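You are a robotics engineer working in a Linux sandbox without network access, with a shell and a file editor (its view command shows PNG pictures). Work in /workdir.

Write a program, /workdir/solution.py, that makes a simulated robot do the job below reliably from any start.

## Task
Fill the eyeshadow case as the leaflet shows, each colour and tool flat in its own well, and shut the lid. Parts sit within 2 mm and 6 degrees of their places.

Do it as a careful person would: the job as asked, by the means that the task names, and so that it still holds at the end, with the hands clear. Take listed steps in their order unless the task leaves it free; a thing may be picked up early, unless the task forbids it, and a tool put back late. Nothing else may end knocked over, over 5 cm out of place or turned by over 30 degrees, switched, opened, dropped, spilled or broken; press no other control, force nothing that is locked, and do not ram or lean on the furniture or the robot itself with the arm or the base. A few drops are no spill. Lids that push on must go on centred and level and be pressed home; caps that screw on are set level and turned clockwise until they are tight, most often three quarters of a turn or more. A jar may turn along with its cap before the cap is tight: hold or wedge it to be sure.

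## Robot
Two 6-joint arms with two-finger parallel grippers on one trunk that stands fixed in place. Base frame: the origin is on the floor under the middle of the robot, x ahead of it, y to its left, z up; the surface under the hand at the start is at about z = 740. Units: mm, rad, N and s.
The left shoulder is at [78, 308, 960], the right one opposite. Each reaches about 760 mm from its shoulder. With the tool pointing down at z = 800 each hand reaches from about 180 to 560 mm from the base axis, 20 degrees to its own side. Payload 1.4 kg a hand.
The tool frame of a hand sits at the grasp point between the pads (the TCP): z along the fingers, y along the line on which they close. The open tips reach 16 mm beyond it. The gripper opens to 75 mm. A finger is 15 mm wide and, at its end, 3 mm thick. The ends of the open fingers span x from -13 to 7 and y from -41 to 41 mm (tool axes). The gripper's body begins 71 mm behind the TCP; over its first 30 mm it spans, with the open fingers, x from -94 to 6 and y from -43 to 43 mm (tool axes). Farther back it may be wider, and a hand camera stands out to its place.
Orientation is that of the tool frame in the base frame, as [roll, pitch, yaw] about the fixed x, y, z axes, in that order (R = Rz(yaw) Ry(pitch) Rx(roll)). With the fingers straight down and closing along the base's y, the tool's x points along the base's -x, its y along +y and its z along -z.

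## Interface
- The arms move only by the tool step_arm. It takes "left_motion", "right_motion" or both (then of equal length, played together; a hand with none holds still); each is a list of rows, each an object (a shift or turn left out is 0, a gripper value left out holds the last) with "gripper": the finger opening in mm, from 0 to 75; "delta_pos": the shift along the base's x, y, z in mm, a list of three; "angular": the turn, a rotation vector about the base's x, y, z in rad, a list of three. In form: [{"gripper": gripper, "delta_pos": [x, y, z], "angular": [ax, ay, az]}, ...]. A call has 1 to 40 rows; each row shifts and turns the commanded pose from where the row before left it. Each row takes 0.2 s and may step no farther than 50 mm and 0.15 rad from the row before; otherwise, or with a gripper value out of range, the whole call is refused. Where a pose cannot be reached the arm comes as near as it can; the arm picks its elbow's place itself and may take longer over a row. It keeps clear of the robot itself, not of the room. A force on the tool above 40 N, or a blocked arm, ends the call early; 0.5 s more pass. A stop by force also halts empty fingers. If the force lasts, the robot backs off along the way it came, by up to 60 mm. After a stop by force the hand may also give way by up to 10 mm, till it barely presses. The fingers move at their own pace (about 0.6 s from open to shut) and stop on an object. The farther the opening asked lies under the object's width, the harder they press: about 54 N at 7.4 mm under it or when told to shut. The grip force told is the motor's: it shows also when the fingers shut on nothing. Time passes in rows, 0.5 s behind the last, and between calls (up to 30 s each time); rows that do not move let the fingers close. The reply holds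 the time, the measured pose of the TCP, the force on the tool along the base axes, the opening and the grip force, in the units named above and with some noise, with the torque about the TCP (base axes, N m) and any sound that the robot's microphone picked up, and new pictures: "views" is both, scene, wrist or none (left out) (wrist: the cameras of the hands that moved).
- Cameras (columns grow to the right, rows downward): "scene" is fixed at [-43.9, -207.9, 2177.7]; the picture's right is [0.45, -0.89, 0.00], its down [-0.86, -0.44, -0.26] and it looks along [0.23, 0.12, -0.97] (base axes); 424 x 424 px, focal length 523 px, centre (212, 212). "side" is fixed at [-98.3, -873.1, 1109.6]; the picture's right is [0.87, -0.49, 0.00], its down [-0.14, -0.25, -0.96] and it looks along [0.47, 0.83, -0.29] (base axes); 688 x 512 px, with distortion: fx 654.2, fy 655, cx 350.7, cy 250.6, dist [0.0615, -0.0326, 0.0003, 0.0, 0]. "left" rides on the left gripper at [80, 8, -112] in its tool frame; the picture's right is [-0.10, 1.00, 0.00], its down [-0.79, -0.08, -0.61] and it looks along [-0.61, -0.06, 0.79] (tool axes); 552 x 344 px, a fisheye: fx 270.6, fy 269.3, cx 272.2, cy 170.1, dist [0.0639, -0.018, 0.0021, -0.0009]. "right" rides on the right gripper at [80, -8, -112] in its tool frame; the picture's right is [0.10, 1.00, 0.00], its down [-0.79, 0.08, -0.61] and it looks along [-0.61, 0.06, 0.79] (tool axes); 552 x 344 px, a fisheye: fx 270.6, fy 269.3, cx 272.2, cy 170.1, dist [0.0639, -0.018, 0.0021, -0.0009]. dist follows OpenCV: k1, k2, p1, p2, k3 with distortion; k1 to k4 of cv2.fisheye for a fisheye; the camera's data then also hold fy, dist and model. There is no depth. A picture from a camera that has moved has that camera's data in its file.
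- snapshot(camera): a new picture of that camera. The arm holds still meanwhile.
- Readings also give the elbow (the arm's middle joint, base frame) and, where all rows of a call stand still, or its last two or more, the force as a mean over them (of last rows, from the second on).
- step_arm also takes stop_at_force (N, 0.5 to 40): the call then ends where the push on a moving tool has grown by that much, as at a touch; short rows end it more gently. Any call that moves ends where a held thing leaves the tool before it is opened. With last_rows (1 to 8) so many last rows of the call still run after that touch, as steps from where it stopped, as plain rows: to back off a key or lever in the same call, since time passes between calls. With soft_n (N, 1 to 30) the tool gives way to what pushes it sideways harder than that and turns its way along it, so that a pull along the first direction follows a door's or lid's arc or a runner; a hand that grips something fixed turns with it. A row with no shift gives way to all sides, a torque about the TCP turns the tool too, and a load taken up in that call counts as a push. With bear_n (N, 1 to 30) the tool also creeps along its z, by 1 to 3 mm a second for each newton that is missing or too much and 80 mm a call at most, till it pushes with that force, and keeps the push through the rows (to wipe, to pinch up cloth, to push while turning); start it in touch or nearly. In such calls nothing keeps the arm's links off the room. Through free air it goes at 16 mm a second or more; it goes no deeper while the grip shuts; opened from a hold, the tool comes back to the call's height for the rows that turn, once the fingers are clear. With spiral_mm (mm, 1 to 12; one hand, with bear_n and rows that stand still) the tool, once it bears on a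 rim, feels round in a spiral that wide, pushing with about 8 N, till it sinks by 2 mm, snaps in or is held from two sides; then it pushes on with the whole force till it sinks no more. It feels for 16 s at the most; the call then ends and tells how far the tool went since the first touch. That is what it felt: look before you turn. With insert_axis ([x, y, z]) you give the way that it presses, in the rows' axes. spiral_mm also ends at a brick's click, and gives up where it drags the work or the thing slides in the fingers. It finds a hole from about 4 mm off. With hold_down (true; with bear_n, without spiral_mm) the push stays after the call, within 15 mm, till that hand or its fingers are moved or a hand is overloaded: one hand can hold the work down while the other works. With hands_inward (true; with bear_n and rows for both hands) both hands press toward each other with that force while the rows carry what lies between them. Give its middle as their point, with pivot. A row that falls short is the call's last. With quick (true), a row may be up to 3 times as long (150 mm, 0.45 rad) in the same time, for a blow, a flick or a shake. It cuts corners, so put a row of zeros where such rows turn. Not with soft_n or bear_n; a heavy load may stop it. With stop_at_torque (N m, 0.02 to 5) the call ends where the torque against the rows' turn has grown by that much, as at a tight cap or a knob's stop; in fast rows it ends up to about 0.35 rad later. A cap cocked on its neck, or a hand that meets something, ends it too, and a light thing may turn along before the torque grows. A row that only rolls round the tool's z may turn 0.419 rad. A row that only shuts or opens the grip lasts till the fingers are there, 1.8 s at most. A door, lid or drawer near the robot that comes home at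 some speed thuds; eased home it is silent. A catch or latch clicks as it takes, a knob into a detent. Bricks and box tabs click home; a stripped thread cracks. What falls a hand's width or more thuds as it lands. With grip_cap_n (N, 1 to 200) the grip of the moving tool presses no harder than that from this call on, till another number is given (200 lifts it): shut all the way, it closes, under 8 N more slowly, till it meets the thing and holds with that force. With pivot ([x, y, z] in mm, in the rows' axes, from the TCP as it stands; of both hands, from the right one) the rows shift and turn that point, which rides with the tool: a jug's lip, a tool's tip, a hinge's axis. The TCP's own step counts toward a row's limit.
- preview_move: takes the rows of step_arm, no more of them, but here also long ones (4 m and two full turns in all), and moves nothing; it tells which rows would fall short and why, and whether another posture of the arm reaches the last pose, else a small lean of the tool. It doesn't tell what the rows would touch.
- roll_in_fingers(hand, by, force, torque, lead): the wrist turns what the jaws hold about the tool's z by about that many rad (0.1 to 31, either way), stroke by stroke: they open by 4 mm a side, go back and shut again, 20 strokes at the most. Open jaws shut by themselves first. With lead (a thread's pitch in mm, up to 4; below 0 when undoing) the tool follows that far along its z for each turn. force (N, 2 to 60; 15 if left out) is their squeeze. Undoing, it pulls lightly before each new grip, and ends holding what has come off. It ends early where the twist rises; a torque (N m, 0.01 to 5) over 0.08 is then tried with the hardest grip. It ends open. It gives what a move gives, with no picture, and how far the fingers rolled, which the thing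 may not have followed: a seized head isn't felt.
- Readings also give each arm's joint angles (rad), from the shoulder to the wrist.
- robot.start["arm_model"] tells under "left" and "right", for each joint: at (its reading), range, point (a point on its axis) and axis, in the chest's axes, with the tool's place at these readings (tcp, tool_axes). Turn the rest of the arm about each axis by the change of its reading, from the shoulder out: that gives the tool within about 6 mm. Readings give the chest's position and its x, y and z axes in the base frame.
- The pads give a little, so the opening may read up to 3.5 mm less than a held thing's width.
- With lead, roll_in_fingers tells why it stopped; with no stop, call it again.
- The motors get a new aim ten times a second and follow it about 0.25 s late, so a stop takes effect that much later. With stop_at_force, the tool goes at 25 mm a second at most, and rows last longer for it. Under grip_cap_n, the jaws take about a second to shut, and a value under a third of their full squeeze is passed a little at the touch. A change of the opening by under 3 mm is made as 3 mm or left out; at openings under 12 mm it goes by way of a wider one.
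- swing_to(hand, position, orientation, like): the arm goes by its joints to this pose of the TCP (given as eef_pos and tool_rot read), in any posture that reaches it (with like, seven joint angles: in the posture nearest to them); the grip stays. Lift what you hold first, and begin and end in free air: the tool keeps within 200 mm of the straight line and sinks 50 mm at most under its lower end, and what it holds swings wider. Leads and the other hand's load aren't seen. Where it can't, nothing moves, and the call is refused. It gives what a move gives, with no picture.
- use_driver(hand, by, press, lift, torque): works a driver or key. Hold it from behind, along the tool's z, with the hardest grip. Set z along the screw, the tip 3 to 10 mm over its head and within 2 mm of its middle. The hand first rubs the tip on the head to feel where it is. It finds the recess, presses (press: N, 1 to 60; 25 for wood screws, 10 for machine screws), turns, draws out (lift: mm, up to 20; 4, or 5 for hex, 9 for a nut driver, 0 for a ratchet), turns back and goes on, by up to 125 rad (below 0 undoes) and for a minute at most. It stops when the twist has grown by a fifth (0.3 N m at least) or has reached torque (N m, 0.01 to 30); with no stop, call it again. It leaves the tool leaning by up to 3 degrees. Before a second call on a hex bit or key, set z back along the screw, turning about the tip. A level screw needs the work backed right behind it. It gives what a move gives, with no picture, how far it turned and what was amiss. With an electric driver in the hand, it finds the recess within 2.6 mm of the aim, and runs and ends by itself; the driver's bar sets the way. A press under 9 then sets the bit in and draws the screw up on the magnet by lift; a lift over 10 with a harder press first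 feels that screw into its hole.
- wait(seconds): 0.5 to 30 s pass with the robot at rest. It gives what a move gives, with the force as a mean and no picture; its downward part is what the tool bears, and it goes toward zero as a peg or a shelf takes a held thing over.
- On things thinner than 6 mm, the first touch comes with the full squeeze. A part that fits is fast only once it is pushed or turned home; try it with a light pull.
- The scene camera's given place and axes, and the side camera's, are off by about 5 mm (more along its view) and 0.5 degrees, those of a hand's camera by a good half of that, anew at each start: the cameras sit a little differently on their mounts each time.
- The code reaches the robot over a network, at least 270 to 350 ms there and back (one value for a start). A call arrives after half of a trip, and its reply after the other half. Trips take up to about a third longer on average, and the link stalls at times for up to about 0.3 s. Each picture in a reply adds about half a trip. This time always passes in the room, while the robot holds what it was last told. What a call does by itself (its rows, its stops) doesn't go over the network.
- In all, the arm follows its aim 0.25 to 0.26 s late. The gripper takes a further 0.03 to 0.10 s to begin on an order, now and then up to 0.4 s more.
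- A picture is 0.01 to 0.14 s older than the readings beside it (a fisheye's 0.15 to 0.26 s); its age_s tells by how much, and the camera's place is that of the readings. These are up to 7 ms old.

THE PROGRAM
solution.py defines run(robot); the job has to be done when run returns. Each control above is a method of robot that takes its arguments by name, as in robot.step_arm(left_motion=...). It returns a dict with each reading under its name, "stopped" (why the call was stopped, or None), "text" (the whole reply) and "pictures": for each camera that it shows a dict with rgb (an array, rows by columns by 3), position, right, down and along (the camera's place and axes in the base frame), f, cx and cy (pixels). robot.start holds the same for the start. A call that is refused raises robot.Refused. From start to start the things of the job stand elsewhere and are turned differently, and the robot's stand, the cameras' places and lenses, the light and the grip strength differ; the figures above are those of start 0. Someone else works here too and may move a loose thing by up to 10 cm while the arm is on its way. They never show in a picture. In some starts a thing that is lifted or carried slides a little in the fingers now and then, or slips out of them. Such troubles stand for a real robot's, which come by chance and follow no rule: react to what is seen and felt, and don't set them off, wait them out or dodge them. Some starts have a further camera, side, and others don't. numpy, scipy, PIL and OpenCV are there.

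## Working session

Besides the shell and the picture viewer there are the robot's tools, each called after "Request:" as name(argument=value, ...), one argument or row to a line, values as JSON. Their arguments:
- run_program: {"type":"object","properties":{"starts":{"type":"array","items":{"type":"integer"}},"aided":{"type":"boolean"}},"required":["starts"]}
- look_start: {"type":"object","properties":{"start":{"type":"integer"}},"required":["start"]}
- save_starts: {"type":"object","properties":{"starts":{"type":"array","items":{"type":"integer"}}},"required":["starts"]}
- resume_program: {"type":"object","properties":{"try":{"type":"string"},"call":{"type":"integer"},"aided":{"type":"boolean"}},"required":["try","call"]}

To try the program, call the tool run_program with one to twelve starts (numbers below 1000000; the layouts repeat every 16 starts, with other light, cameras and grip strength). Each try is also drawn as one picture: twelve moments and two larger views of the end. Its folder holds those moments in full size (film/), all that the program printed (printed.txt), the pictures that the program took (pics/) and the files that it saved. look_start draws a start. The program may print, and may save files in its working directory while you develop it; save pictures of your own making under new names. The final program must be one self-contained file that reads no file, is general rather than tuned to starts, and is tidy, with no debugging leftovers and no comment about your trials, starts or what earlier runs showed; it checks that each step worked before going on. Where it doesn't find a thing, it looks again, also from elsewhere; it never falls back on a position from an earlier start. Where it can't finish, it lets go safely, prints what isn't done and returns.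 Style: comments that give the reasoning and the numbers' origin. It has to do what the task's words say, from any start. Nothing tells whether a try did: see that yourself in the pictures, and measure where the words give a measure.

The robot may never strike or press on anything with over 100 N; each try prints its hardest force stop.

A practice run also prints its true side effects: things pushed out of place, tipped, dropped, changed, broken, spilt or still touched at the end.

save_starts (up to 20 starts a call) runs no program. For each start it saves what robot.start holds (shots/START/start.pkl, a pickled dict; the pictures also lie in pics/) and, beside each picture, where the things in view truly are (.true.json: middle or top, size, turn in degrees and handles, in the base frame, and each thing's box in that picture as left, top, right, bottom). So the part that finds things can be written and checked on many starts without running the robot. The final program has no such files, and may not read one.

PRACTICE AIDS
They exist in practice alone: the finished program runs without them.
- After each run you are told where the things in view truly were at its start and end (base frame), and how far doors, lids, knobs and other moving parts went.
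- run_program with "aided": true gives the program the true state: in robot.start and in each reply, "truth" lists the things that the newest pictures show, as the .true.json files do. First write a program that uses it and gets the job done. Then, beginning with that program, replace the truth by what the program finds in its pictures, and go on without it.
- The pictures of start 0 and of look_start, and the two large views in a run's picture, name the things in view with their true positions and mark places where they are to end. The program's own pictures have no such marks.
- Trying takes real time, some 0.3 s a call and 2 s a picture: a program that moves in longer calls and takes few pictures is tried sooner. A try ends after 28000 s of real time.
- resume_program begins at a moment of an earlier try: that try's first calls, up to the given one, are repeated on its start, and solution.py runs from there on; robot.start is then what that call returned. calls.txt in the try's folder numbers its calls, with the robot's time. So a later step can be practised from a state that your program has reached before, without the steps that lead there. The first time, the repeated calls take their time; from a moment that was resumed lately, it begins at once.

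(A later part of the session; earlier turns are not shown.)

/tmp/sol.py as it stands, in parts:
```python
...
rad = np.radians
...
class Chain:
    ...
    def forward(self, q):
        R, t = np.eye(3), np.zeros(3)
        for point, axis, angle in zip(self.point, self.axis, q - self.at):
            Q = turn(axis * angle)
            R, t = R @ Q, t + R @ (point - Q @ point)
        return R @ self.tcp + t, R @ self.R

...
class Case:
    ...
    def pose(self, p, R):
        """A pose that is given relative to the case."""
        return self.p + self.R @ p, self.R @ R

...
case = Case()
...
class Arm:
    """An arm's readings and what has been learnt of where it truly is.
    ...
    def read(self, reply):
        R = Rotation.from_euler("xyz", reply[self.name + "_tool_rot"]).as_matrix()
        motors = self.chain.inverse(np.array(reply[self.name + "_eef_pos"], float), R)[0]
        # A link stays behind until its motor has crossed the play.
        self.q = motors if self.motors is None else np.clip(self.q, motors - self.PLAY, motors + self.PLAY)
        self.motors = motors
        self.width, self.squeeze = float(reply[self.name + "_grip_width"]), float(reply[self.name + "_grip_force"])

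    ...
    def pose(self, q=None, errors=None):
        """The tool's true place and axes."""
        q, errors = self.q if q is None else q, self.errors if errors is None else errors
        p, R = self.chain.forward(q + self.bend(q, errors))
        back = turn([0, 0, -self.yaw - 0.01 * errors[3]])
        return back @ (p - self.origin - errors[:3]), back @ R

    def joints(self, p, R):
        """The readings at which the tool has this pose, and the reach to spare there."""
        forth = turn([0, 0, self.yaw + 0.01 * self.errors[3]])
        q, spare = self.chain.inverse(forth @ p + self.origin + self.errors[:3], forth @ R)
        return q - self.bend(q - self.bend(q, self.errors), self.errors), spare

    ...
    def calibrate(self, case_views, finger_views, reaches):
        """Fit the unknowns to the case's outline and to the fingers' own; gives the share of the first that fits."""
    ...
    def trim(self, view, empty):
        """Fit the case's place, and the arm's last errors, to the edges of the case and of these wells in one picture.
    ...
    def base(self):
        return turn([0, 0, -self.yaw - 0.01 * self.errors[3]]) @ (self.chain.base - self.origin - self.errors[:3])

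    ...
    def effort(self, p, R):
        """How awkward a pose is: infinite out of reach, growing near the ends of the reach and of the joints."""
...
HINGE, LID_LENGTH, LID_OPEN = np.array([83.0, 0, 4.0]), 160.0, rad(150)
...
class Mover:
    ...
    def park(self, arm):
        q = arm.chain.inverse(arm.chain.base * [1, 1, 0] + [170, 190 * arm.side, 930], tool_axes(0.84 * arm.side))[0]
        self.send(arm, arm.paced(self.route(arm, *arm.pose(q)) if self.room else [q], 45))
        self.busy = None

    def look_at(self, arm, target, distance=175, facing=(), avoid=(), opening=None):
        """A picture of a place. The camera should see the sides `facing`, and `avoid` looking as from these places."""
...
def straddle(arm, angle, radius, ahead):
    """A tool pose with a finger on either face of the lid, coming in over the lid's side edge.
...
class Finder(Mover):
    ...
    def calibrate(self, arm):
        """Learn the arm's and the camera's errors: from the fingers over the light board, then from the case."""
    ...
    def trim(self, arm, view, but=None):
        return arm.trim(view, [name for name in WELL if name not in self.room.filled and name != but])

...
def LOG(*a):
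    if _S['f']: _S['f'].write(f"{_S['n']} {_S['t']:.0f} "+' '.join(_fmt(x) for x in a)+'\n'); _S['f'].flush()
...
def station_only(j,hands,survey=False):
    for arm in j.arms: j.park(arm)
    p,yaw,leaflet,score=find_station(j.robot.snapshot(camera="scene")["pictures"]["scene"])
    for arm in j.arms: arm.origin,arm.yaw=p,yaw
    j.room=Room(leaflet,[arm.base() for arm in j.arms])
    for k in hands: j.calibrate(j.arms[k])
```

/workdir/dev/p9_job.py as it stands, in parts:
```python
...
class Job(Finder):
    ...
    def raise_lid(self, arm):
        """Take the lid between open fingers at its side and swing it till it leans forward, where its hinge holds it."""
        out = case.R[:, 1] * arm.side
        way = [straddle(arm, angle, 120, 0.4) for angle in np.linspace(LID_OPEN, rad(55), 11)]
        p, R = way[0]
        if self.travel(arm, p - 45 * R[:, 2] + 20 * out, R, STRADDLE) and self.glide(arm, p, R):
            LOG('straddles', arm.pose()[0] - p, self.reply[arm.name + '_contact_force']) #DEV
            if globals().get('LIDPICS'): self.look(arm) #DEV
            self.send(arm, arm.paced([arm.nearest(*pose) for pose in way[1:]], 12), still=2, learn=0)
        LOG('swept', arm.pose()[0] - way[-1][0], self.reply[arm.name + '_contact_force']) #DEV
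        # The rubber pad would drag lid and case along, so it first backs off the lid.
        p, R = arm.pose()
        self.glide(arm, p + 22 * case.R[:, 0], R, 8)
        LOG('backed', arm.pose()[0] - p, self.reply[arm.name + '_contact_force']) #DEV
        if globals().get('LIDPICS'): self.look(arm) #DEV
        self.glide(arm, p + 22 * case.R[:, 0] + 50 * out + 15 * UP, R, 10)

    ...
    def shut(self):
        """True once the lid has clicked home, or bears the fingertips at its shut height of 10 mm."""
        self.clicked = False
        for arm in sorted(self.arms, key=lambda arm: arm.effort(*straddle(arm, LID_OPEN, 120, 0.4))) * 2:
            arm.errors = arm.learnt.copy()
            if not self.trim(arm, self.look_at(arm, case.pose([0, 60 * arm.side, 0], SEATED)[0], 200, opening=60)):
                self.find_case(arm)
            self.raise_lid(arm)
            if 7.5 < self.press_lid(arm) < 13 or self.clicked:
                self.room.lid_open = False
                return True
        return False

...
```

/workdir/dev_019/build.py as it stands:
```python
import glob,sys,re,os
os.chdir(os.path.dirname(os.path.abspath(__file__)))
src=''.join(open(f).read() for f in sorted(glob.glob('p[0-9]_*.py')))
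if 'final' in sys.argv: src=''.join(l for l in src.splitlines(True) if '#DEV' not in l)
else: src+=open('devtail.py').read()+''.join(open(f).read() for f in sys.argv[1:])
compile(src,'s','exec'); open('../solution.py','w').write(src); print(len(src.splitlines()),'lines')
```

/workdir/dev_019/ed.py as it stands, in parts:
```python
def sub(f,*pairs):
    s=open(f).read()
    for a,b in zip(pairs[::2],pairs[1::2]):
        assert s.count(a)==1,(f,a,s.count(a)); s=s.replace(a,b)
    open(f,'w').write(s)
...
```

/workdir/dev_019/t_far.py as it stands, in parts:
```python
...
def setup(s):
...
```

```bash
cd /workdir; cat dev/p8_find.py; cat dev/p5_room.py
```

```text
# ---------------------------------------------------------------- seeing where things are

class Finder(Mover):
    """The arms as carriers of their cameras, and a memory of what these have seen."""

    def __init__(self, robot):
        super().__init__(robot)
        self.seen = []  # for each loose thing its possible poses, best first
        self.carried = set()  # the names of those that have been picked up

    def set_up(self):
        for arm in self.arms:
            self.park(arm)
        for _ in range(3):
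            p, yaw, leaflet, score = find_station(self.robot.snapshot(camera="scene")["pictures"]["scene"])
            if score > 0.45:
                break
        else:
            raise Stuck("the case is not in the scene camera's picture")
        LOG('station', p, yaw, leaflet, score) #DEV
        for arm in self.arms:
            arm.origin, arm.yaw = p, yaw
        case.p, case.R = np.zeros(3), np.eye(3)
        self.room = Room(leaflet, [arm.base() for arm in self.arms])
        for arm in self.arms:
            self.calibrate(arm)

    def calibrate(self, arm):
        """Learn the arm's and the camera's errors: from the fingers over the light board, then from the case."""
        def from_above(x, y, z, yaw, opening, pitch=0):
            p = np.array([x, y * arm.side, z], float)
            poses = [(p, tool_axes(arm.bearing(p) + yaw * arm.side, rad(a))) for a in range(pitch, 50, 4)]
            self.travel(arm, *min(poses, key=lambda pose: arm.effort(*pose)), opening)
            return self.look(arm)

        fingers = [from_above(-30, 250, 110, 0.3, 75)]
        self.grip(arm, 30)
        fingers.append(self.look(arm))
        arm.find_fingers(fingers[0])
        # The first picture has to show an end of the case, or it could be anywhere along its sides.
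        for first in ((-40, 150, 150, 0, 75), (-20, 190, 190, -0.6, 75), (-70, 90, 190, 0.6, 75)):
            arm.errors[:12], cases = 0, []
            for stop in (first, (-10, 60, 75, 0.8, 45), (0, 40, 70, -0.5, 45), (-10, 110, 65, 1.3, 45),
                         (10, 100, 100, -1.0, 45), (30, 10, 60, 0.2, 45, 24), (20, 130, 50, 0.4, 45)):
                cases.append(from_above(*stop))
                arm.find_case(cases[-1], 64 if len(cases) == 1 else 24)
                arm.calibrate(cases, fingers, (14, 8, 5))
            support = arm.calibrate(cases, fingers, (3, 3))
            LOG('calibrated', arm.name, support, arm.errors) #DEV
            if support > 0.75:
                break
        else:
            raise Stuck(f"the {arm.name} camera does not agree with its arm")
        arm.learnt, arm.lens = arm.errors.copy(), cases[-1]
        for view in fingers[:1] + cases[::2]:
            arm.place(view)
            view.board = board_colour(view) if board_colour(view) is not None else view.board
            self.note(view)
        for x, y in ((235, 250), (-70, 280), (-90, 90)):
            self.note(self.look_at(arm, np.array([x, y * arm.side, BOARD_Z]), 270))

    def note(self, view, near=None, radius=0.0):
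        """Enter the things in a picture, or those round a place; better sights replace earlier ones of the same spot."""
        # The leaflet's drawings and the robot's own parts can look like pans.
        found = [fits for fits in find_pans(view, near, radius) + find_tools(view)
                 if self.room.fixed(view.on_level(view.pixel(fits[0].p), TABLE_Z + 20)) > -8 and not self.at_home(fits[0])]
        for fits in found:
            self.weigh(fits)
            # From behind, a pan on its rim mirrors other colours; that sight must not keep out the one of its face.
            same = [old for old in self.seen if np.linalg.norm(old[0].p - fits[0].p) < 14]
            worse = [old for old in same if fits[0].doubt < old[0].doubt + 1.5 * (near is not None)]
            if all(old in worse or old[0].name != fits[0].name for old in same):
                self.seen = [old for old in self.seen if old not in worse] + [fits]
        self.forget()
        LOG('note', [(f[0].name, *f[0].p.round().astype(int).tolist(), round(np.degrees(f[0].tilt)), str(round(f[0].doubt, 1))) for f in found if f[0].doubt < 5]) #DEV
        return found

    def at_home(self, fit):
        """Whether a sight is of a thing that is known to be in its well."""
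        view = fit.sights[-1].view
        spot = view.on_level(view.pixel(fit.p), WELL_Z + HEIGHT)
        return any(SHAPE[name].distance(spot, *case.seat(name)) < 1 + 6 * SHAPE[name].tool for name in self.room.filled)

    def weigh(self, fits):
        """Add to each sight what else is known."""
        for fit in fits:
            # Once the true white or grey is in its well, what looks like it can only be a pan's bare back.
            if fit.name in NEUTRAL and fit.name in self.room.filled:
                fit.name = "metal"
            # The case's dark slots make shapes of their own. Little lies on it but what has been carried there.
            unlikely = case.distance(fit.p) < 0 and (fit.name not in self.carried or fit.tilt > 0.9)
            fit.doubt += 3 * (self.room.fixed(fit.p) < -3 or unlikely)

    def expect(self, fit, name, p, R):
        """Enter a thing where it has just been let go, to be looked for there first, and from its powder's side."""
        guess = copy.copy(fit)
        if fit.name == "metal":
            p, R = p - HEIGHT * R[:, 2], R * [1, -1, -1]
        guess.name, guess.p, guess.R, guess.sights, guess.doubt, guess.flat = name, p, R, [], 3.9, False
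        self.seen.append([guess])
        self.forget()

    def forget(self, place=None):
        """Drop what was seen at a place, and renew the list of what the hands must keep off."""
        if place is not None:
            self.seen = [fits for fits in self.seen if np.linalg.norm((fits[0].p - place)[:2]) > 14]
        best = {fit.name: fit for fit in sorted((fits[0] for fits in self.seen), key=lambda f: -f.doubt) if fit.name not in self.room.filled}
        self.room.loose = [f[0] for f in self.seen if f[0].doubt < (5 if f[0] is best.get(f[0].name) else 3)]

    def nearer_arm(self, p):
        return min(self.arms, key=lambda arm: np.linalg.norm((p - arm.base())[:2]) - 60 * (arm is self.busy))

    def inspect(self, fits):
        """Look at a thing from near, and from a second side if one picture leaves its pose open. None if it is gone."""
        arm, earlier = self.nearer_arm(fits[0].p), [copy.copy(sight) for sight in fits[0].sights[-1:]]
        arm.errors = arm.learnt.copy()
        # The earlier sight may be from afar and from the other arm, yet it helps to tell which way a pan leans.
        for sight in earlier:
            sight.sway = 4.0
        sights, eyes, chances = earlier[:], [sight.view.p for sight in earlier], 1 + (fits[0].doubt < 4)
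        for _ in range(4):
            place, rivals = fits[0].p, [f for f in fits if f.cost < fits[0].cost + 12]
            self.forget(place)
            self.room.loose.append(fits[0])
            view = self.look_at(arm, place, facing=[f.R[:, 2] for f in rivals[:2]], avoid=eyes, opening=max(arm.opening, 45))
            eyes.append(view.p)
            new = [f for f in self.note(view, place, 110) if np.linalg.norm(f[0].p - place) < 16]
            chances = np.inf if new else chances - 1
            if not chances:
                return None
            if not new:
                continue
            new = min(new, key=lambda f: f[0].doubt + (f[0].name != fits[0].name))
            shape = new[0].shape
            if new[0].flat and fits[0].flat and new[0].name == fits[0].name != "metal" and new[0].floor == fits[0].floor:
                return new[0]
            if shape is not fits[0].shape:
                sights, fits = [], []
            sights.append(new[0].sights[-1])
            joint = [rest(shape, sights, f.p, f.R) for f in new + fits * (not shape.tool)]
            fits = distinct(f for f in joint if f and f.support > 0.7 and named(f).name != "well")
            self.weigh(fits)
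            if not fits:
                fits, sights = new, sights[-1:]
            elif sum(s not in earlier for s in sights) > 1:
                break
        self.forget(fits[0].p)
        self.seen.append(fits[:1])
        self.forget()
        return fits[0]

    def search(self, last):
        """Pictures that between them show each spot in reach from above and, for a pan on its rim, from six sides.

        Each is the one that shows the most of what is yet unseen; spots near a thing's `last` place count most.
        """
        def grid(xs, ys, z):
            return np.array([[x, y, z] for x in xs for y in ys], float)

        X = grid(range(-150, 341, 35), range(-490, 491, 35), BOARD_Z)
        X = X[(self.room.fixed(X + 12 * UP) > 0) & (np.min([np.linalg.norm(X - a.base(), axis=1) for a in self.arms], 0) < 760)]
        sides = np.array([UP, *map(heading, np.arange(6) * np.pi / 3)])
        unseen = (0.05 + np.exp(-np.square(X - last).sum(1) / 130 ** 2))[:, None] * [8, 1, 1, 1, 1, 1, 1]
        stops = []
        for arm in self.arms:
            arm.errors = arm.learnt.copy()
            for p in grid(range(-150, 271, 105), range(-525, 526, 105), 70):
                for R in (tool_axes(arm.bearing(p) + rad(a), rad(b)) for a in (0, -55, 55, -100, 100) for b in (-25, 0, 20, 40)):
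                    if arm.effort(p, R) < 5 and self.room.crowding(p - 10 * UP, R, 45) == 0:
                        eye, axes = arm.camera(arm.joints(p, R)[0])
                        clear = arm.lens.shows(arm.lens.pixel(X, eye, axes), 25) & (np.linalg.norm(eye - X, axis=1) < 310)
                        stops.append((arm, p, R, clear[:, None] & (unit(eye - X) @ sides.T > 0.48)))
        for _ in range(40):
            worth = [unseen[shown].sum() / (1 + np.linalg.norm(p - arm.pose()[0]) / 900 + 0.5 * (arm is not self.busy))
                     for arm, p, _, shown in stops]
            arm, p, R, shown = stops.pop(int(np.argmax(worth)))
            arm.errors = arm.learnt.copy()
            if self.travel(arm, p, R, 45):
                unseen[shown] *= 0.2
                yield self.look(arm)

    def find(self, name, last):
        """A thing's pose from near; or that of a pan of its shape which shows only its metal back.

        The longer the search, the more doubtful the sights that are followed up. Bare metal can look like white or
        grey, so white is taken late, and so is metal while one of the two is wanted.
        """
        def doubt(fit):
            extra = {name: 1.5 * (name == "white"), "metal": max(2, fit.doubt - 0.5) + 2 * (name in NEUTRAL and fit.flat)}
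            return fit.doubt + extra.get(fit.name, np.inf) if fit.shape is SHAPE[name] else np.inf

        views, limit, inspected = self.search(last), 4.5, []
        for _ in range(70):
            fits = min(self.seen, key=lambda fits: doubt(fits[0]), default=None)
            if fits and doubt(fits[0]) < limit:
                if fits[0] in inspected:
                    return fits[0]
                try:
                    fit = self.inspect(fits)
                except Stuck:
                    fit = None
                inspected.append(fit)
                if fit is None or fit.doubt > 5.5:
                    self.forget((fit or fits[0]).p)
                if fit is None and doubt(fits[0]) < 3.5:
                    views = self.search(fits[0].p)
                continue
            view = next(views, None)
            if view is None:
                break
            self.note(view)
            limit = min(limit + 0.2, 8)
        raise Stuck(f"the {name} is not to be seen")

    def trim(self, arm, view, but=None):
        return arm.trim(view, [name for name in WELL if name not in self.room.filled and name != but])

    def find_case(self, arm):
        """Look for the case from higher up, as far round its last place as it may have been moved."""
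        for distance in (260, 330):
            view = self.look_at(arm, case.p, distance)
            edge = placed(case_outline(case.local(view.p))[::3], np.zeros(3), case.R)
            case.p, yaw, _ = match(view, [(cv2.GaussianBlur(view.grey, (0, 0), 2), edge)], around(case.p[0], 120, 5),
                                   around(case.p[1], 120, 5), around(0, 0.6, 0.04), 6)
            case.R = turn(yaw * UP) @ case.R
            LOG('case found at', case.p, yaw) #DEV
            if self.trim(arm, view):
                return
        raise Stuck("the case is not to be seen")

    def sits(self, arm, view, name):
        """Whether a thing lies in its well, by this picture and, if that leaves it open, by more from other sides.

        In the well it has 1 mm of play. With an edge on the rim it would be 3.8 mm higher at that side.
        """
        shape, sights, eyes = SHAPE[name], [], []
        while True:
            fit = seated(self.trim(arm, view, name), name)
            if fit:
                sights += fit.sights
                amiss = misplaced(Fit(shape, sights, WELL[name], SEATED, AT_WELL, WELL_Z, 0.4, steady=True), name)
                LOG('sits?', name, len(sights), amiss, fit.p - WELL[name], np.degrees(fit.R[:2, 2]), fit.grow, fit.support) #DEV
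                # One picture cannot tell a raised end of a tool from one that lies aside.
                if len(sights) > shape.tool and amiss < 1.5 + 0.2 * len(sights):
                    self.forget(case.seat(name)[0])
                    self.room.filled.append(name)
                    return True
                if len(sights) > shape.tool and amiss > 5 - len(sights):
                    return False
            else: #DEV
                LOG('sits?', name, 'no outline') #DEV
            eyes.append(view.p)
            if len(eyes) == 2 + bool(sights):
                return False
            view = self.look_at(arm, case.seat(name)[0], 150, facing=[unit([-0.6, 0, 1])] * shape.tool, avoid=eyes, opening=max(arm.opening, 45))


AT_WELL = np.array([3, 3, 3, 12, 12, 4])


def seated(view, name):
    """A thing at its well, in a view that is relative to the case; None if it does not show there."""
    fit = view and follow(view, SHAPE[name], WELL[name], SEATED, (7, 4, 2.5), AT_WELL, floor=WELL_Z, dark=True)
    return fit if fit and fit.sights[0].shown > 0.6 and may_be(fit, name) else None


def misplaced(fit, name):
    """By how many mm a thing at its well is higher at one side, or off the middle.

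    A pan that is not home shows it by its tilt, a tool, whose thin tip can overhang the rim, by its place; so the
    other measure is given some grace.
    """
    rise, off = np.ptp(fit.shape.corners @ fit.R[2]), np.linalg.norm((fit.p - WELL[name])[:2])
    return max(rise - 0.9, off) if fit.shape.tool else max(rise, off - 0.7)


# ---------------------------------------------------------------- what the hands must keep off

TIP = 17.1  # where the fingers touch: 1 mm beyond their given length
HINGE, LID_LENGTH, LID_OPEN = np.array([83.0, 0, 4.0]), 160.0, rad(150)


def finger_points(width):
    """Points on the fingers, in the tool frame: the tips, the slanting rear edge, the front edge and the back."""
    one = [[x, y, TIP] for x in (6.2, 1, -4.3) for y in (0, 2.8)]
    one += [[-9, 0, 10], [-14, 0, 4], [-14, 4.5, 4], [-29, 0, -13], [-29, 7.5, -13], [-54, 2, -40], [-54, 19, -40]]
    one += [[6.2, 0, 11], [6.2, 0, 6], [6.2, 4.5, 6], [6.2, 0, -1], [6.3, 0, -13], [6.3, 7.5, -13], [6.4, 14, -30], [6.5, 21, -45]]
    return np.concatenate([(np.array(one) + [0, width / 2, 0]) * [1, side, 1] for side in (-1, 1)])


def body_points(width):
    """Points on the gripper's body, its motor and the camera on its stalk."""
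    half = max(43, width / 2 + 28)
    points = [[x, y, z] for x in (8, -43, -94) for y in (-half, 0, half) for z in (-65, -100)]
    points += [[-44 + x, y, z] for x, y in ((45, 0), (-45, 0), (0, 45), (0, -45)) for z in (-150, -210)]
    return np.array(points + [[80 + x, y, -112 + z] for x, z in ((-16, 10), (10, 18), (20, -8)) for y in (-22, 22)])


HAND = np.concatenate([finger_points(50), body_points(50)])


class Room:
    """The fixed things round the case, and the loose ones as last seen."""

    def __init__(self, leaflet, bases):
        self.leaflet, self.bases = leaflet, np.array(bases)
        self.loose, self.filled = [], []
        self.lid_open = True

    def stand(self, X):
        """Distance of points from the arms' swivels, and from the plate 63 mm under these that juts 110 mm ahead."""
        ahead = (X - self.bases[0]) @ np.cross(unit(self.bases[0] - self.bases[1]), UP)
        swivels = [np.linalg.norm((X - base)[..., :2], axis=-1) - 72 for base in self.bases]
        return np.minimum.reduce([np.maximum(ahead - 110, X[..., 2] - self.bases[0, 2] + 63), *swivels])

    def fixed(self, X):
        """Distance of points from leaflet, tool rests, tray, lid and the robot itself."""
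        x, y, z = np.moveaxis(X, -1, 0)
        u, v, w = np.moveaxis((X - self.leaflet[0] - UP * TABLE_Z) @ turn([0, 0, self.leaflet[1]]), -1, 0)
        parts = [np.maximum.reduce([w * np.cos(LEAN) - u * np.sin(LEAN), np.abs(v) - LEAFLET[0] / 2, w - LEAFLET[1]]),
                 np.maximum.reduce([outside(X, *RESTS), 14 - np.abs(y - RESTS[:, 1].mean()), z - 1]),
                 np.maximum.reduce([y + 368, 85 - x, z - 25]), self.stand(X)]
        if self.lid_open:
            X = case.local(X)
            above = (X - HINGE) @ [-np.sin(LID_OPEN), 0, -np.cos(LID_OPEN)]
            parts.append(np.maximum(outside(X, np.array([HINGE[0], -CASE[1]]), np.array([232, CASE[1]])), above - 3))
        return np.minimum.reduce(parts)

    def gap(self, X, but=None):
        """Distance of points from everything but the ground and the thing at the place `but`."""
        gap = self.fixed(X)
        middle = X.reshape(-1, 3).mean(0)
        span = np.linalg.norm(X - middle, axis=-1).max()
        for shape, p, R in [(f.shape, f.p, f.R) for f in self.loose] + [(SHAPE[name], *case.seat(name)) for name in self.filled]:
            if np.linalg.norm(p - middle) < span + 45 and (but is None or np.linalg.norm(p - but) > 14):
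                gap = np.minimum(gap, shape.distance(X, p, R))
        return gap

    def crowding(self, p, R, width, but=None, low=False):
        """A cost for how near a hand comes to things; infinite where it would touch. `low`: the tips work on the ground."""
        fingers, body = (p + points @ R.T for points in (finger_points(width), body_points(width)))
        X = np.concatenate([fingers, body])
        gap = np.minimum(self.gap(X, but), X[:, 2] - ground(X, 3) + np.r_[np.full(len(fingers), 99.0 * low), np.zeros(len(body))])
        tight = min(gap[:len(fingers)].min() + 2, gap[len(fingers):].min() - 2)
        return np.inf if tight < 0 else 6 * max(0, 1 - tight / 9) ** 2
```

```bash
cd /workdir/dev; cat > /tmp/a.py <<'E'
from lib import *
rec=pickle.load(open('../runs/021_start90/rec.pkl','rb'))
class R_: pass
r=R_(); r.start=rec['start']
a=Arm('left',rec['start']); a.origin,a.yaw=rec['origin'],rec['yaw']
print('range',a.chain.range.round(2).tolist(), 'base',a.base())
for v in rec['views']:
    if v['call']>=31:
        a.errors=v['errors']; p,R=a.pose(v['q']); print(v['call'],v['q'].round(2),p.round(),R[:,2].round(2))
a.errors=[v for v in rec['views'] if v['call']==31][0]['errors']
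for ang in np.linspace(LID_OPEN,rad(55),11):
    p,R=straddle(a,ang,120,.4); q,s=a.joints(p,R); print(round(np.degrees(ang)),p.round(),q.round(2),round(s),round(a.effort(p,R),1))
E
python3 -c "exec(open('/tmp/a.py').read())"; cat lib.py | head -20
```

```text
range [[-2.58, 3.02], [-1.54, 2.06], [0.03, 3.05], [-1.54, 1.54], [0.03, 3.11], [-2.06, 2.06]] base [-423.9  412.   159.4]
31 [ 0.7   0.88  1.19  0.63  1.59 -0.06] [-27.  68.  75.] [ 0.38 -0.31 -0.87]
36 [0.27 1.55 0.43 0.14 0.89 0.34] [178. 123.  46.] [ 0.49 -0.8  -0.35]
39 [ 0.44  0.68  1.74 -0.01  1.03 -1.14] [ 23. 136.  84.] [ 0.33 -0.74 -0.59]
47 [ 0.7   0.89  1.19  0.62  1.59 -0.07] [-26.  68.  69.] [ 0.38 -0.31 -0.87]
51 [0.27 1.51 0.47 0.13 0.87 0.34] [175. 121.  51.] [ 0.48 -0.8  -0.35]
54 [ 0.44  0.69  1.71  0.01  1.01 -1.15] [ 27. 134.  85.] [ 0.32 -0.74 -0.59]
62 [ 0.77  1.    0.93  0.76  1.59 -0.07] [-34.  21.  83.] [ 0.36 -0.33 -0.87]
150 [189. 114.  63.] [0.28 1.61 0.25 0.23 0.87 0.35] -9 inf
140 [178. 113.  79.] [0.29 1.5  0.37 0.25 0.89 0.16] 1 inf
131 [164. 113.  93.] [ 0.31  1.29  0.7   0.16  0.9  -0.02] 13 6.2
122 [148. 114. 104.] [ 0.33  1.15  0.9   0.13  0.92 -0.21] 27 4.2
112 [130. 115. 114.] [ 0.35  1.03  1.07  0.1   0.94 -0.38] 43 3.6
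103 [110. 117. 120.] [ 0.37  0.93  1.23  0.08  0.96 -0.54] 60 3.4
93 [ 90. 119. 123.] [ 0.39  0.83  1.37  0.06  0.98 -0.68] 78 3.3
84 [ 69. 121. 123.] [ 0.41  0.76  1.49  0.04  0.99 -0.81] 96 3.2
74 [ 49. 124. 120.] [ 0.43  0.69  1.61  0.01  1.01 -0.92] 115 3.0
65 [ 30. 126. 114.] [ 0.45  0.64  1.72 -0.02  1.03 -1.03] 133 2.9
55 [ 13. 128. 105.] [ 0.47  0.6   1.81 -0.06  1.04 -1.13] 150 2.8
import glob,os,pickle,sys,time
HERE=os.path.dirname(os.path.abspath(__file__))
SRC=''.join(open(f).read() for f in sorted(glob.glob(HERE+'/p[0-9]_*.py')))
SRC+=open(HERE+'/devtail.py').read()
open('/tmp/sol.py','w').write(SRC)
exec(compile(SRC,'/tmp/sol.py','exec'))
from mont import mont
np.set_printoptions(suppress=True,precision=2,linewidth=220)
def gam(rgb,s=1,g=.65): return cv2.resize((255*(np.clip(rgb,0,255)/255)**g).astype('u1'),None,fx=s,fy=s,interpolation=cv2.INTER_CUBIC)
def dots(im,uv,s=1,c=(0,255,0),r=1):
    for q in np.reshape(uv,(-1,2)):
        if np.abs(q).max()<5000: cv2.circle(im,tuple(np.round((q+.5)*s-.5).astype(int).tolist()),r,c,-1)
    return im
def loadviews():
    O=pickle.load(open(HERE+'/views.pkl','rb')); out={}
    for k,(o,e,V) in O.items():
        out[k]=[]
        for d in V:
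            v=View.__new__(View); v.__dict__.update(d); v.rgb=v.rgb.astype('f4'); v.grey=v.rgb.mean(2); out[k].append(v)
    return out
```

View /workdir/runs/021_start90/film.png

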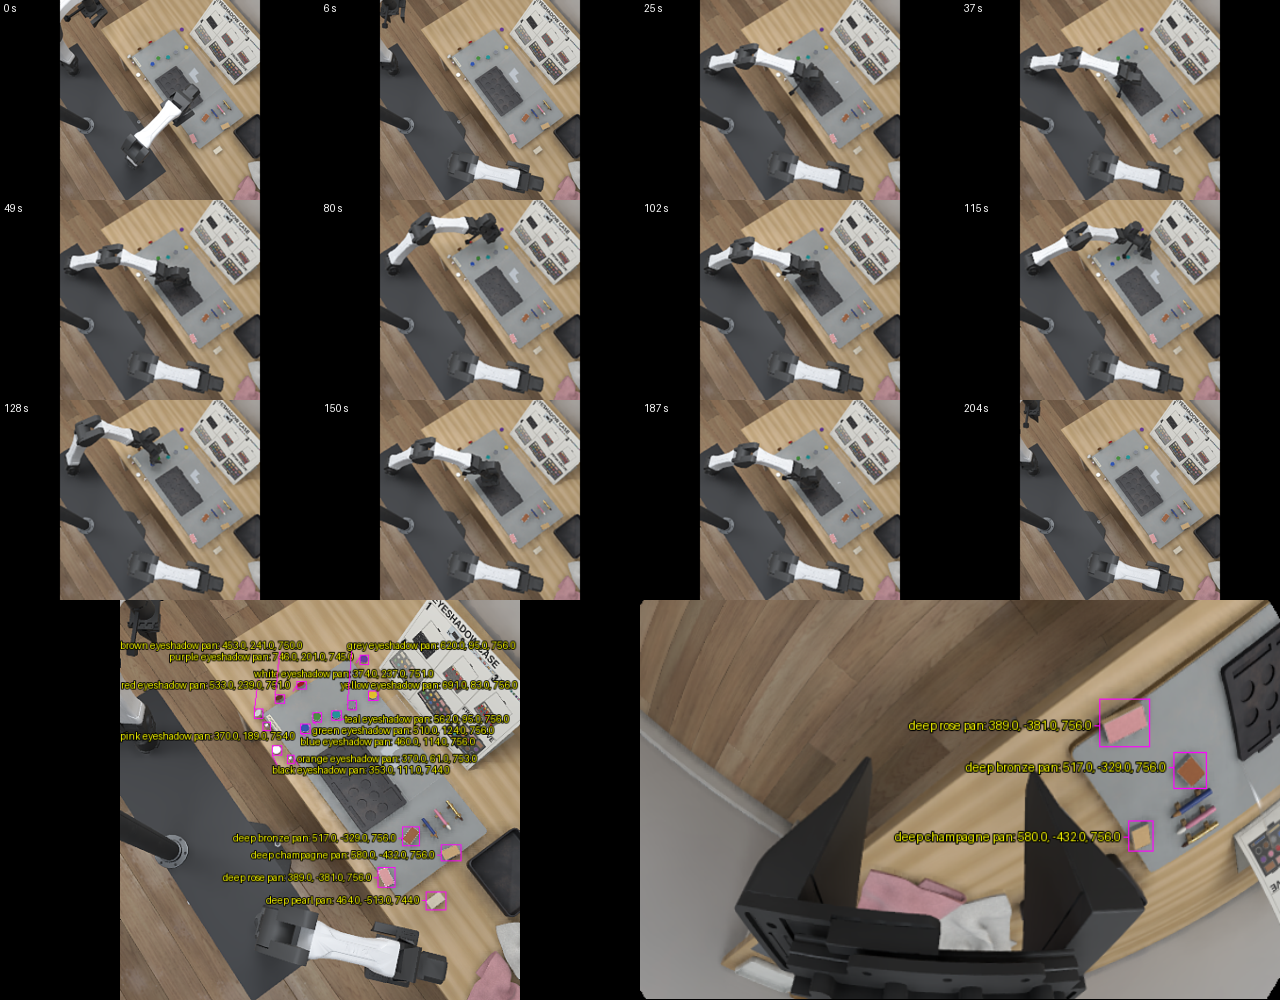

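```bash
cd /workdir/dev; cat > /tmp/a.py <<'E'
from t_far import *
for s in range(16):
    j,F=setup(s); out=[]
    for a in j.arms:
        o=[]
        for rr,ah in ((120,.4),(120,.7),(105,.4),(105,.7),(90,.7)):
            p,R=straddle(a,LID_OPEN,rr,ah); o.append('%3.0f/%4.1f'%(a.joints(p,R)[1],max(a.effort(*straddle(a,an,rr,ah)) for an in np.linspace(LID_OPEN,rad(55),6))))
        out.append(' '.join(o))
    print(s,' | '.join(out))
E
python3 -c "exec(open('/tmp/a.py').read())"; grep -h "straddles\|swept" ../runs/021_start*/log.txt | head -30
```

```text
0 115/ 4.3 135/ 4.6 127/ 4.3 146/ 4.6 157/ 4.6 | 124/ 4.3 158/ 4.6 137/ 4.3 171/ 4.6 182/ 4.6
1 113/ 4.3 134/ 4.6 125/ 4.3 145/ 4.6 156/ 4.6 | 117/ 4.3 150/ 4.6 129/ 4.3 162/ 4.6 174/ 4.6
2  72/ 4.3  98/ 4.6  84/ 4.3 110/ 4.6 122/ 4.6 |  85/ 4.3 112/ 4.6  98/ 4.3 124/ 4.6 136/ 4.6
3 174/ 4.3 196/ 4.6 186/ 4.3 207/ 4.6 218/ 4.6 | 181/ 4.3 211/ 4.6 194/ 4.3 223/ 4.6 235/ 4.6
4 189/ 4.3 214/ 4.6 201/ 4.3 226/ 4.6 237/ 4.6 | 189/ 4.3 214/ 4.6 201/ 4.3 226/ 4.6 237/ 4.6
5  14/ 6.5  38/ 4.6  26/ 4.9  50/ 4.6  62/ 4.6 |  24/ 5.1  54/ 4.6  37/ 4.3  66/ 4.6  79/ 4.6
6 167/ 4.3 189/ 4.6 179/ 4.3 201/ 4.6 212/ 4.6 | 180/ 4.3 210/ 4.6 193/ 4.3 222/ 4.6 233/ 4.6
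7 110/ 4.3 131/ 4.6 122/ 4.3 142/ 4.6 153/ 4.6 | 114/ 4.3 147/ 4.6 126/ 4.3 159/ 4.6 171/ 4.6
8 102/ 4.3 123/ 4.6 114/ 4.3 134/ 4.6 145/ 4.6 | 118/ 4.3 152/ 4.6 130/ 4.3 164/ 4.6 176/ 4.6
9 107/ 4.3 127/ 4.6 119/ 4.3 138/ 4.6 149/ 4.6 | 117/ 4.3 152/ 4.6 129/ 4.3 164/ 4.6 176/ 4.6
10   7/ 7.8  29/ 5.0  19/ 5.7  40/ 4.6  52/ 4.6 |   9/ 7.3  42/ 4.6  21/ 5.4  54/ 4.6  66/ 4.6
11  81/ 4.3 109/ 4.6  93/ 4.3 122/ 4.6 134/ 4.6 |  77/ 4.3 102/ 4.6  90/ 4.3 114/ 4.6 125/ 4.6
12 107/ 4.3 130/ 4.6 120/ 4.3 142/ 4.6 154/ 4.6 | 114/ 4.3 143/ 4.6 126/ 4.3 156/ 4.6 168/ 4.6
13  53/ 4.3  72/ 4.6  65/ 4.3  83/ 4.6  94/ 4.6 |  57/ 4.3  95/ 4.6  69/ 4.3 107/ 4.6 119/ 4.6
14 113/ 4.3 133/ 4.6 125/ 4.3 144/ 4.6 155/ 4.6 | 122/ 4.3 156/ 4.6 135/ 4.3 169/ 4.6 180/ 4.6
15 166/ 4.3 187/ 4.6 178/ 4.3 199/ 4.6 210/ 4.6 | 173/ 4.3 203/ 4.6 185/ 4.3 215/ 4.6 227/ 4.6
33 118 straddles [ 1.29 -0.46  1.66] (-5.20 0.30 2.60)
35 125 swept [ 12.91 -14.51   3.89] (3.70 -2.30 0.60)
33 117 straddles [-0.49 -0.39  2.74] (-4.10 0.70 1.80)
35 124 swept [15.29 14.08  6.52] (2.40 3.60 1.90)
33 121 straddles [-1.53  0.2   0.19] (-2.50 -0.50 2.00)
35 128 swept [ 21.26 -12.4   10.8 ] (1.20 -4.70 2.80)
33 116 straddles [ 0.14 -0.13  3.08] (-5.90 1.30 1.80)
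35 124 swept [15.71 14.23  3.97] (2.90 2.80 1.30)
33 125 straddles [-0.97 -0.57  1.22] (-1.60 1.40 1.70)
35 132 swept [18.11 12.53  7.48] (2.40 5.10 2.20)
33 124 straddles [0.59 1.2  1.78] (-5.30 1.80 2.10)
35 131 swept [20.16 13.6   6.91] (2.90 3.50 1.00)
33 112 straddles [-15.61  15.18 -31.09] (6.70 -1.90 -3.00)
37 121 swept [-10.21   7.23 -20.04] (-1.70 1.30 -1.20)
49 159 straddles [-11.32  16.82  -7.3 ] (5.80 0.70 0.70)
52 167 swept [ -9.78   6.84 -19.31] (-2.30 0.90 -2.00)
33 119 straddles [-0.26 -1.46  2.61] (0.10 0.10 1.80)
35 126 swept [ 11.65 -11.23   4.22] (1.60 -3.60 1.10)
```

```bash
cd /workdir/dev; cat > /tmp/e.py <<'E'
from ed import *
open('p7_plan.py','a').write('''

def sweep(arm):
    """The cost and the poses of a swing of the lid till it leans forward. A far lid is taken nearer to its hinge."""
    ways = [[straddle(arm, angle, radius, ahead) for angle in np.linspace(LID_OPEN, rad(55), 11)]
            for radius, ahead in ((120, 0.4), (120, 0.7), (105, 0.7), (90, 0.8))]
    return min(((max(arm.effort(*pose) for pose in way) + 0.1 * k, way) for k, way in enumerate(ways)), key=lambda pair: pair[0])
''')
sub('p9_job.py','''        out = case.R[:, 1] * arm.side
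        way = [straddle(arm, angle, 120, 0.4) for angle in np.linspace(LID_OPEN, rad(55), 11)]
''','''        out, way = case.R[:, 1] * arm.side, sweep(arm)[1]
''')
sub('p9_job.py','key=lambda arm: arm.effort(*straddle(arm, LID_OPEN, 120, 0.4))) * 2','key=lambda arm: sweep(arm)[0]) * 2')
E
python3 -c "exec(open('/tmp/e.py').read())"; cat > e_lid2.py <<'E'
CAP=400; LIDPICS=1
def experiment(robot):
    j=Job(robot); station_only(j,[])
    k=int(abs(robot.start['left_eef_pos'][0]*10)+abs(robot.start['pictures']['scene']['position'][0]*10))%2
    arm=j.arms[k]; j.calibrate(arm); j.arms=[arm]; LOG('sweep',arm.name,sweep(arm)[0],sweep(arm)[1][0][0])
    LOG('shut',j.shut()); j.trim(arm,j.look_at(arm,case.p,220)); LOG('case',case.p,np.degrees(case.R[1,0])); j.park(arm)
E
python3 build.py e_lid2.py; cat ed.py
```

```text
2359 lines
def sub(f,*pairs):
    s=open(f).read()
    for a,b in zip(pairs[::2],pairs[1::2]):
        assert s.count(a)==1,(f,a,s.count(a)); s=s.replace(a,b)
    open(f,'w').write(s)
def cut(f,a,b,new):
    s=open(f).read(); i=s.index(a); j=s.index(b,i) if b else len(s); open(f,'w').write(s[:i]+new+s[j:])
```

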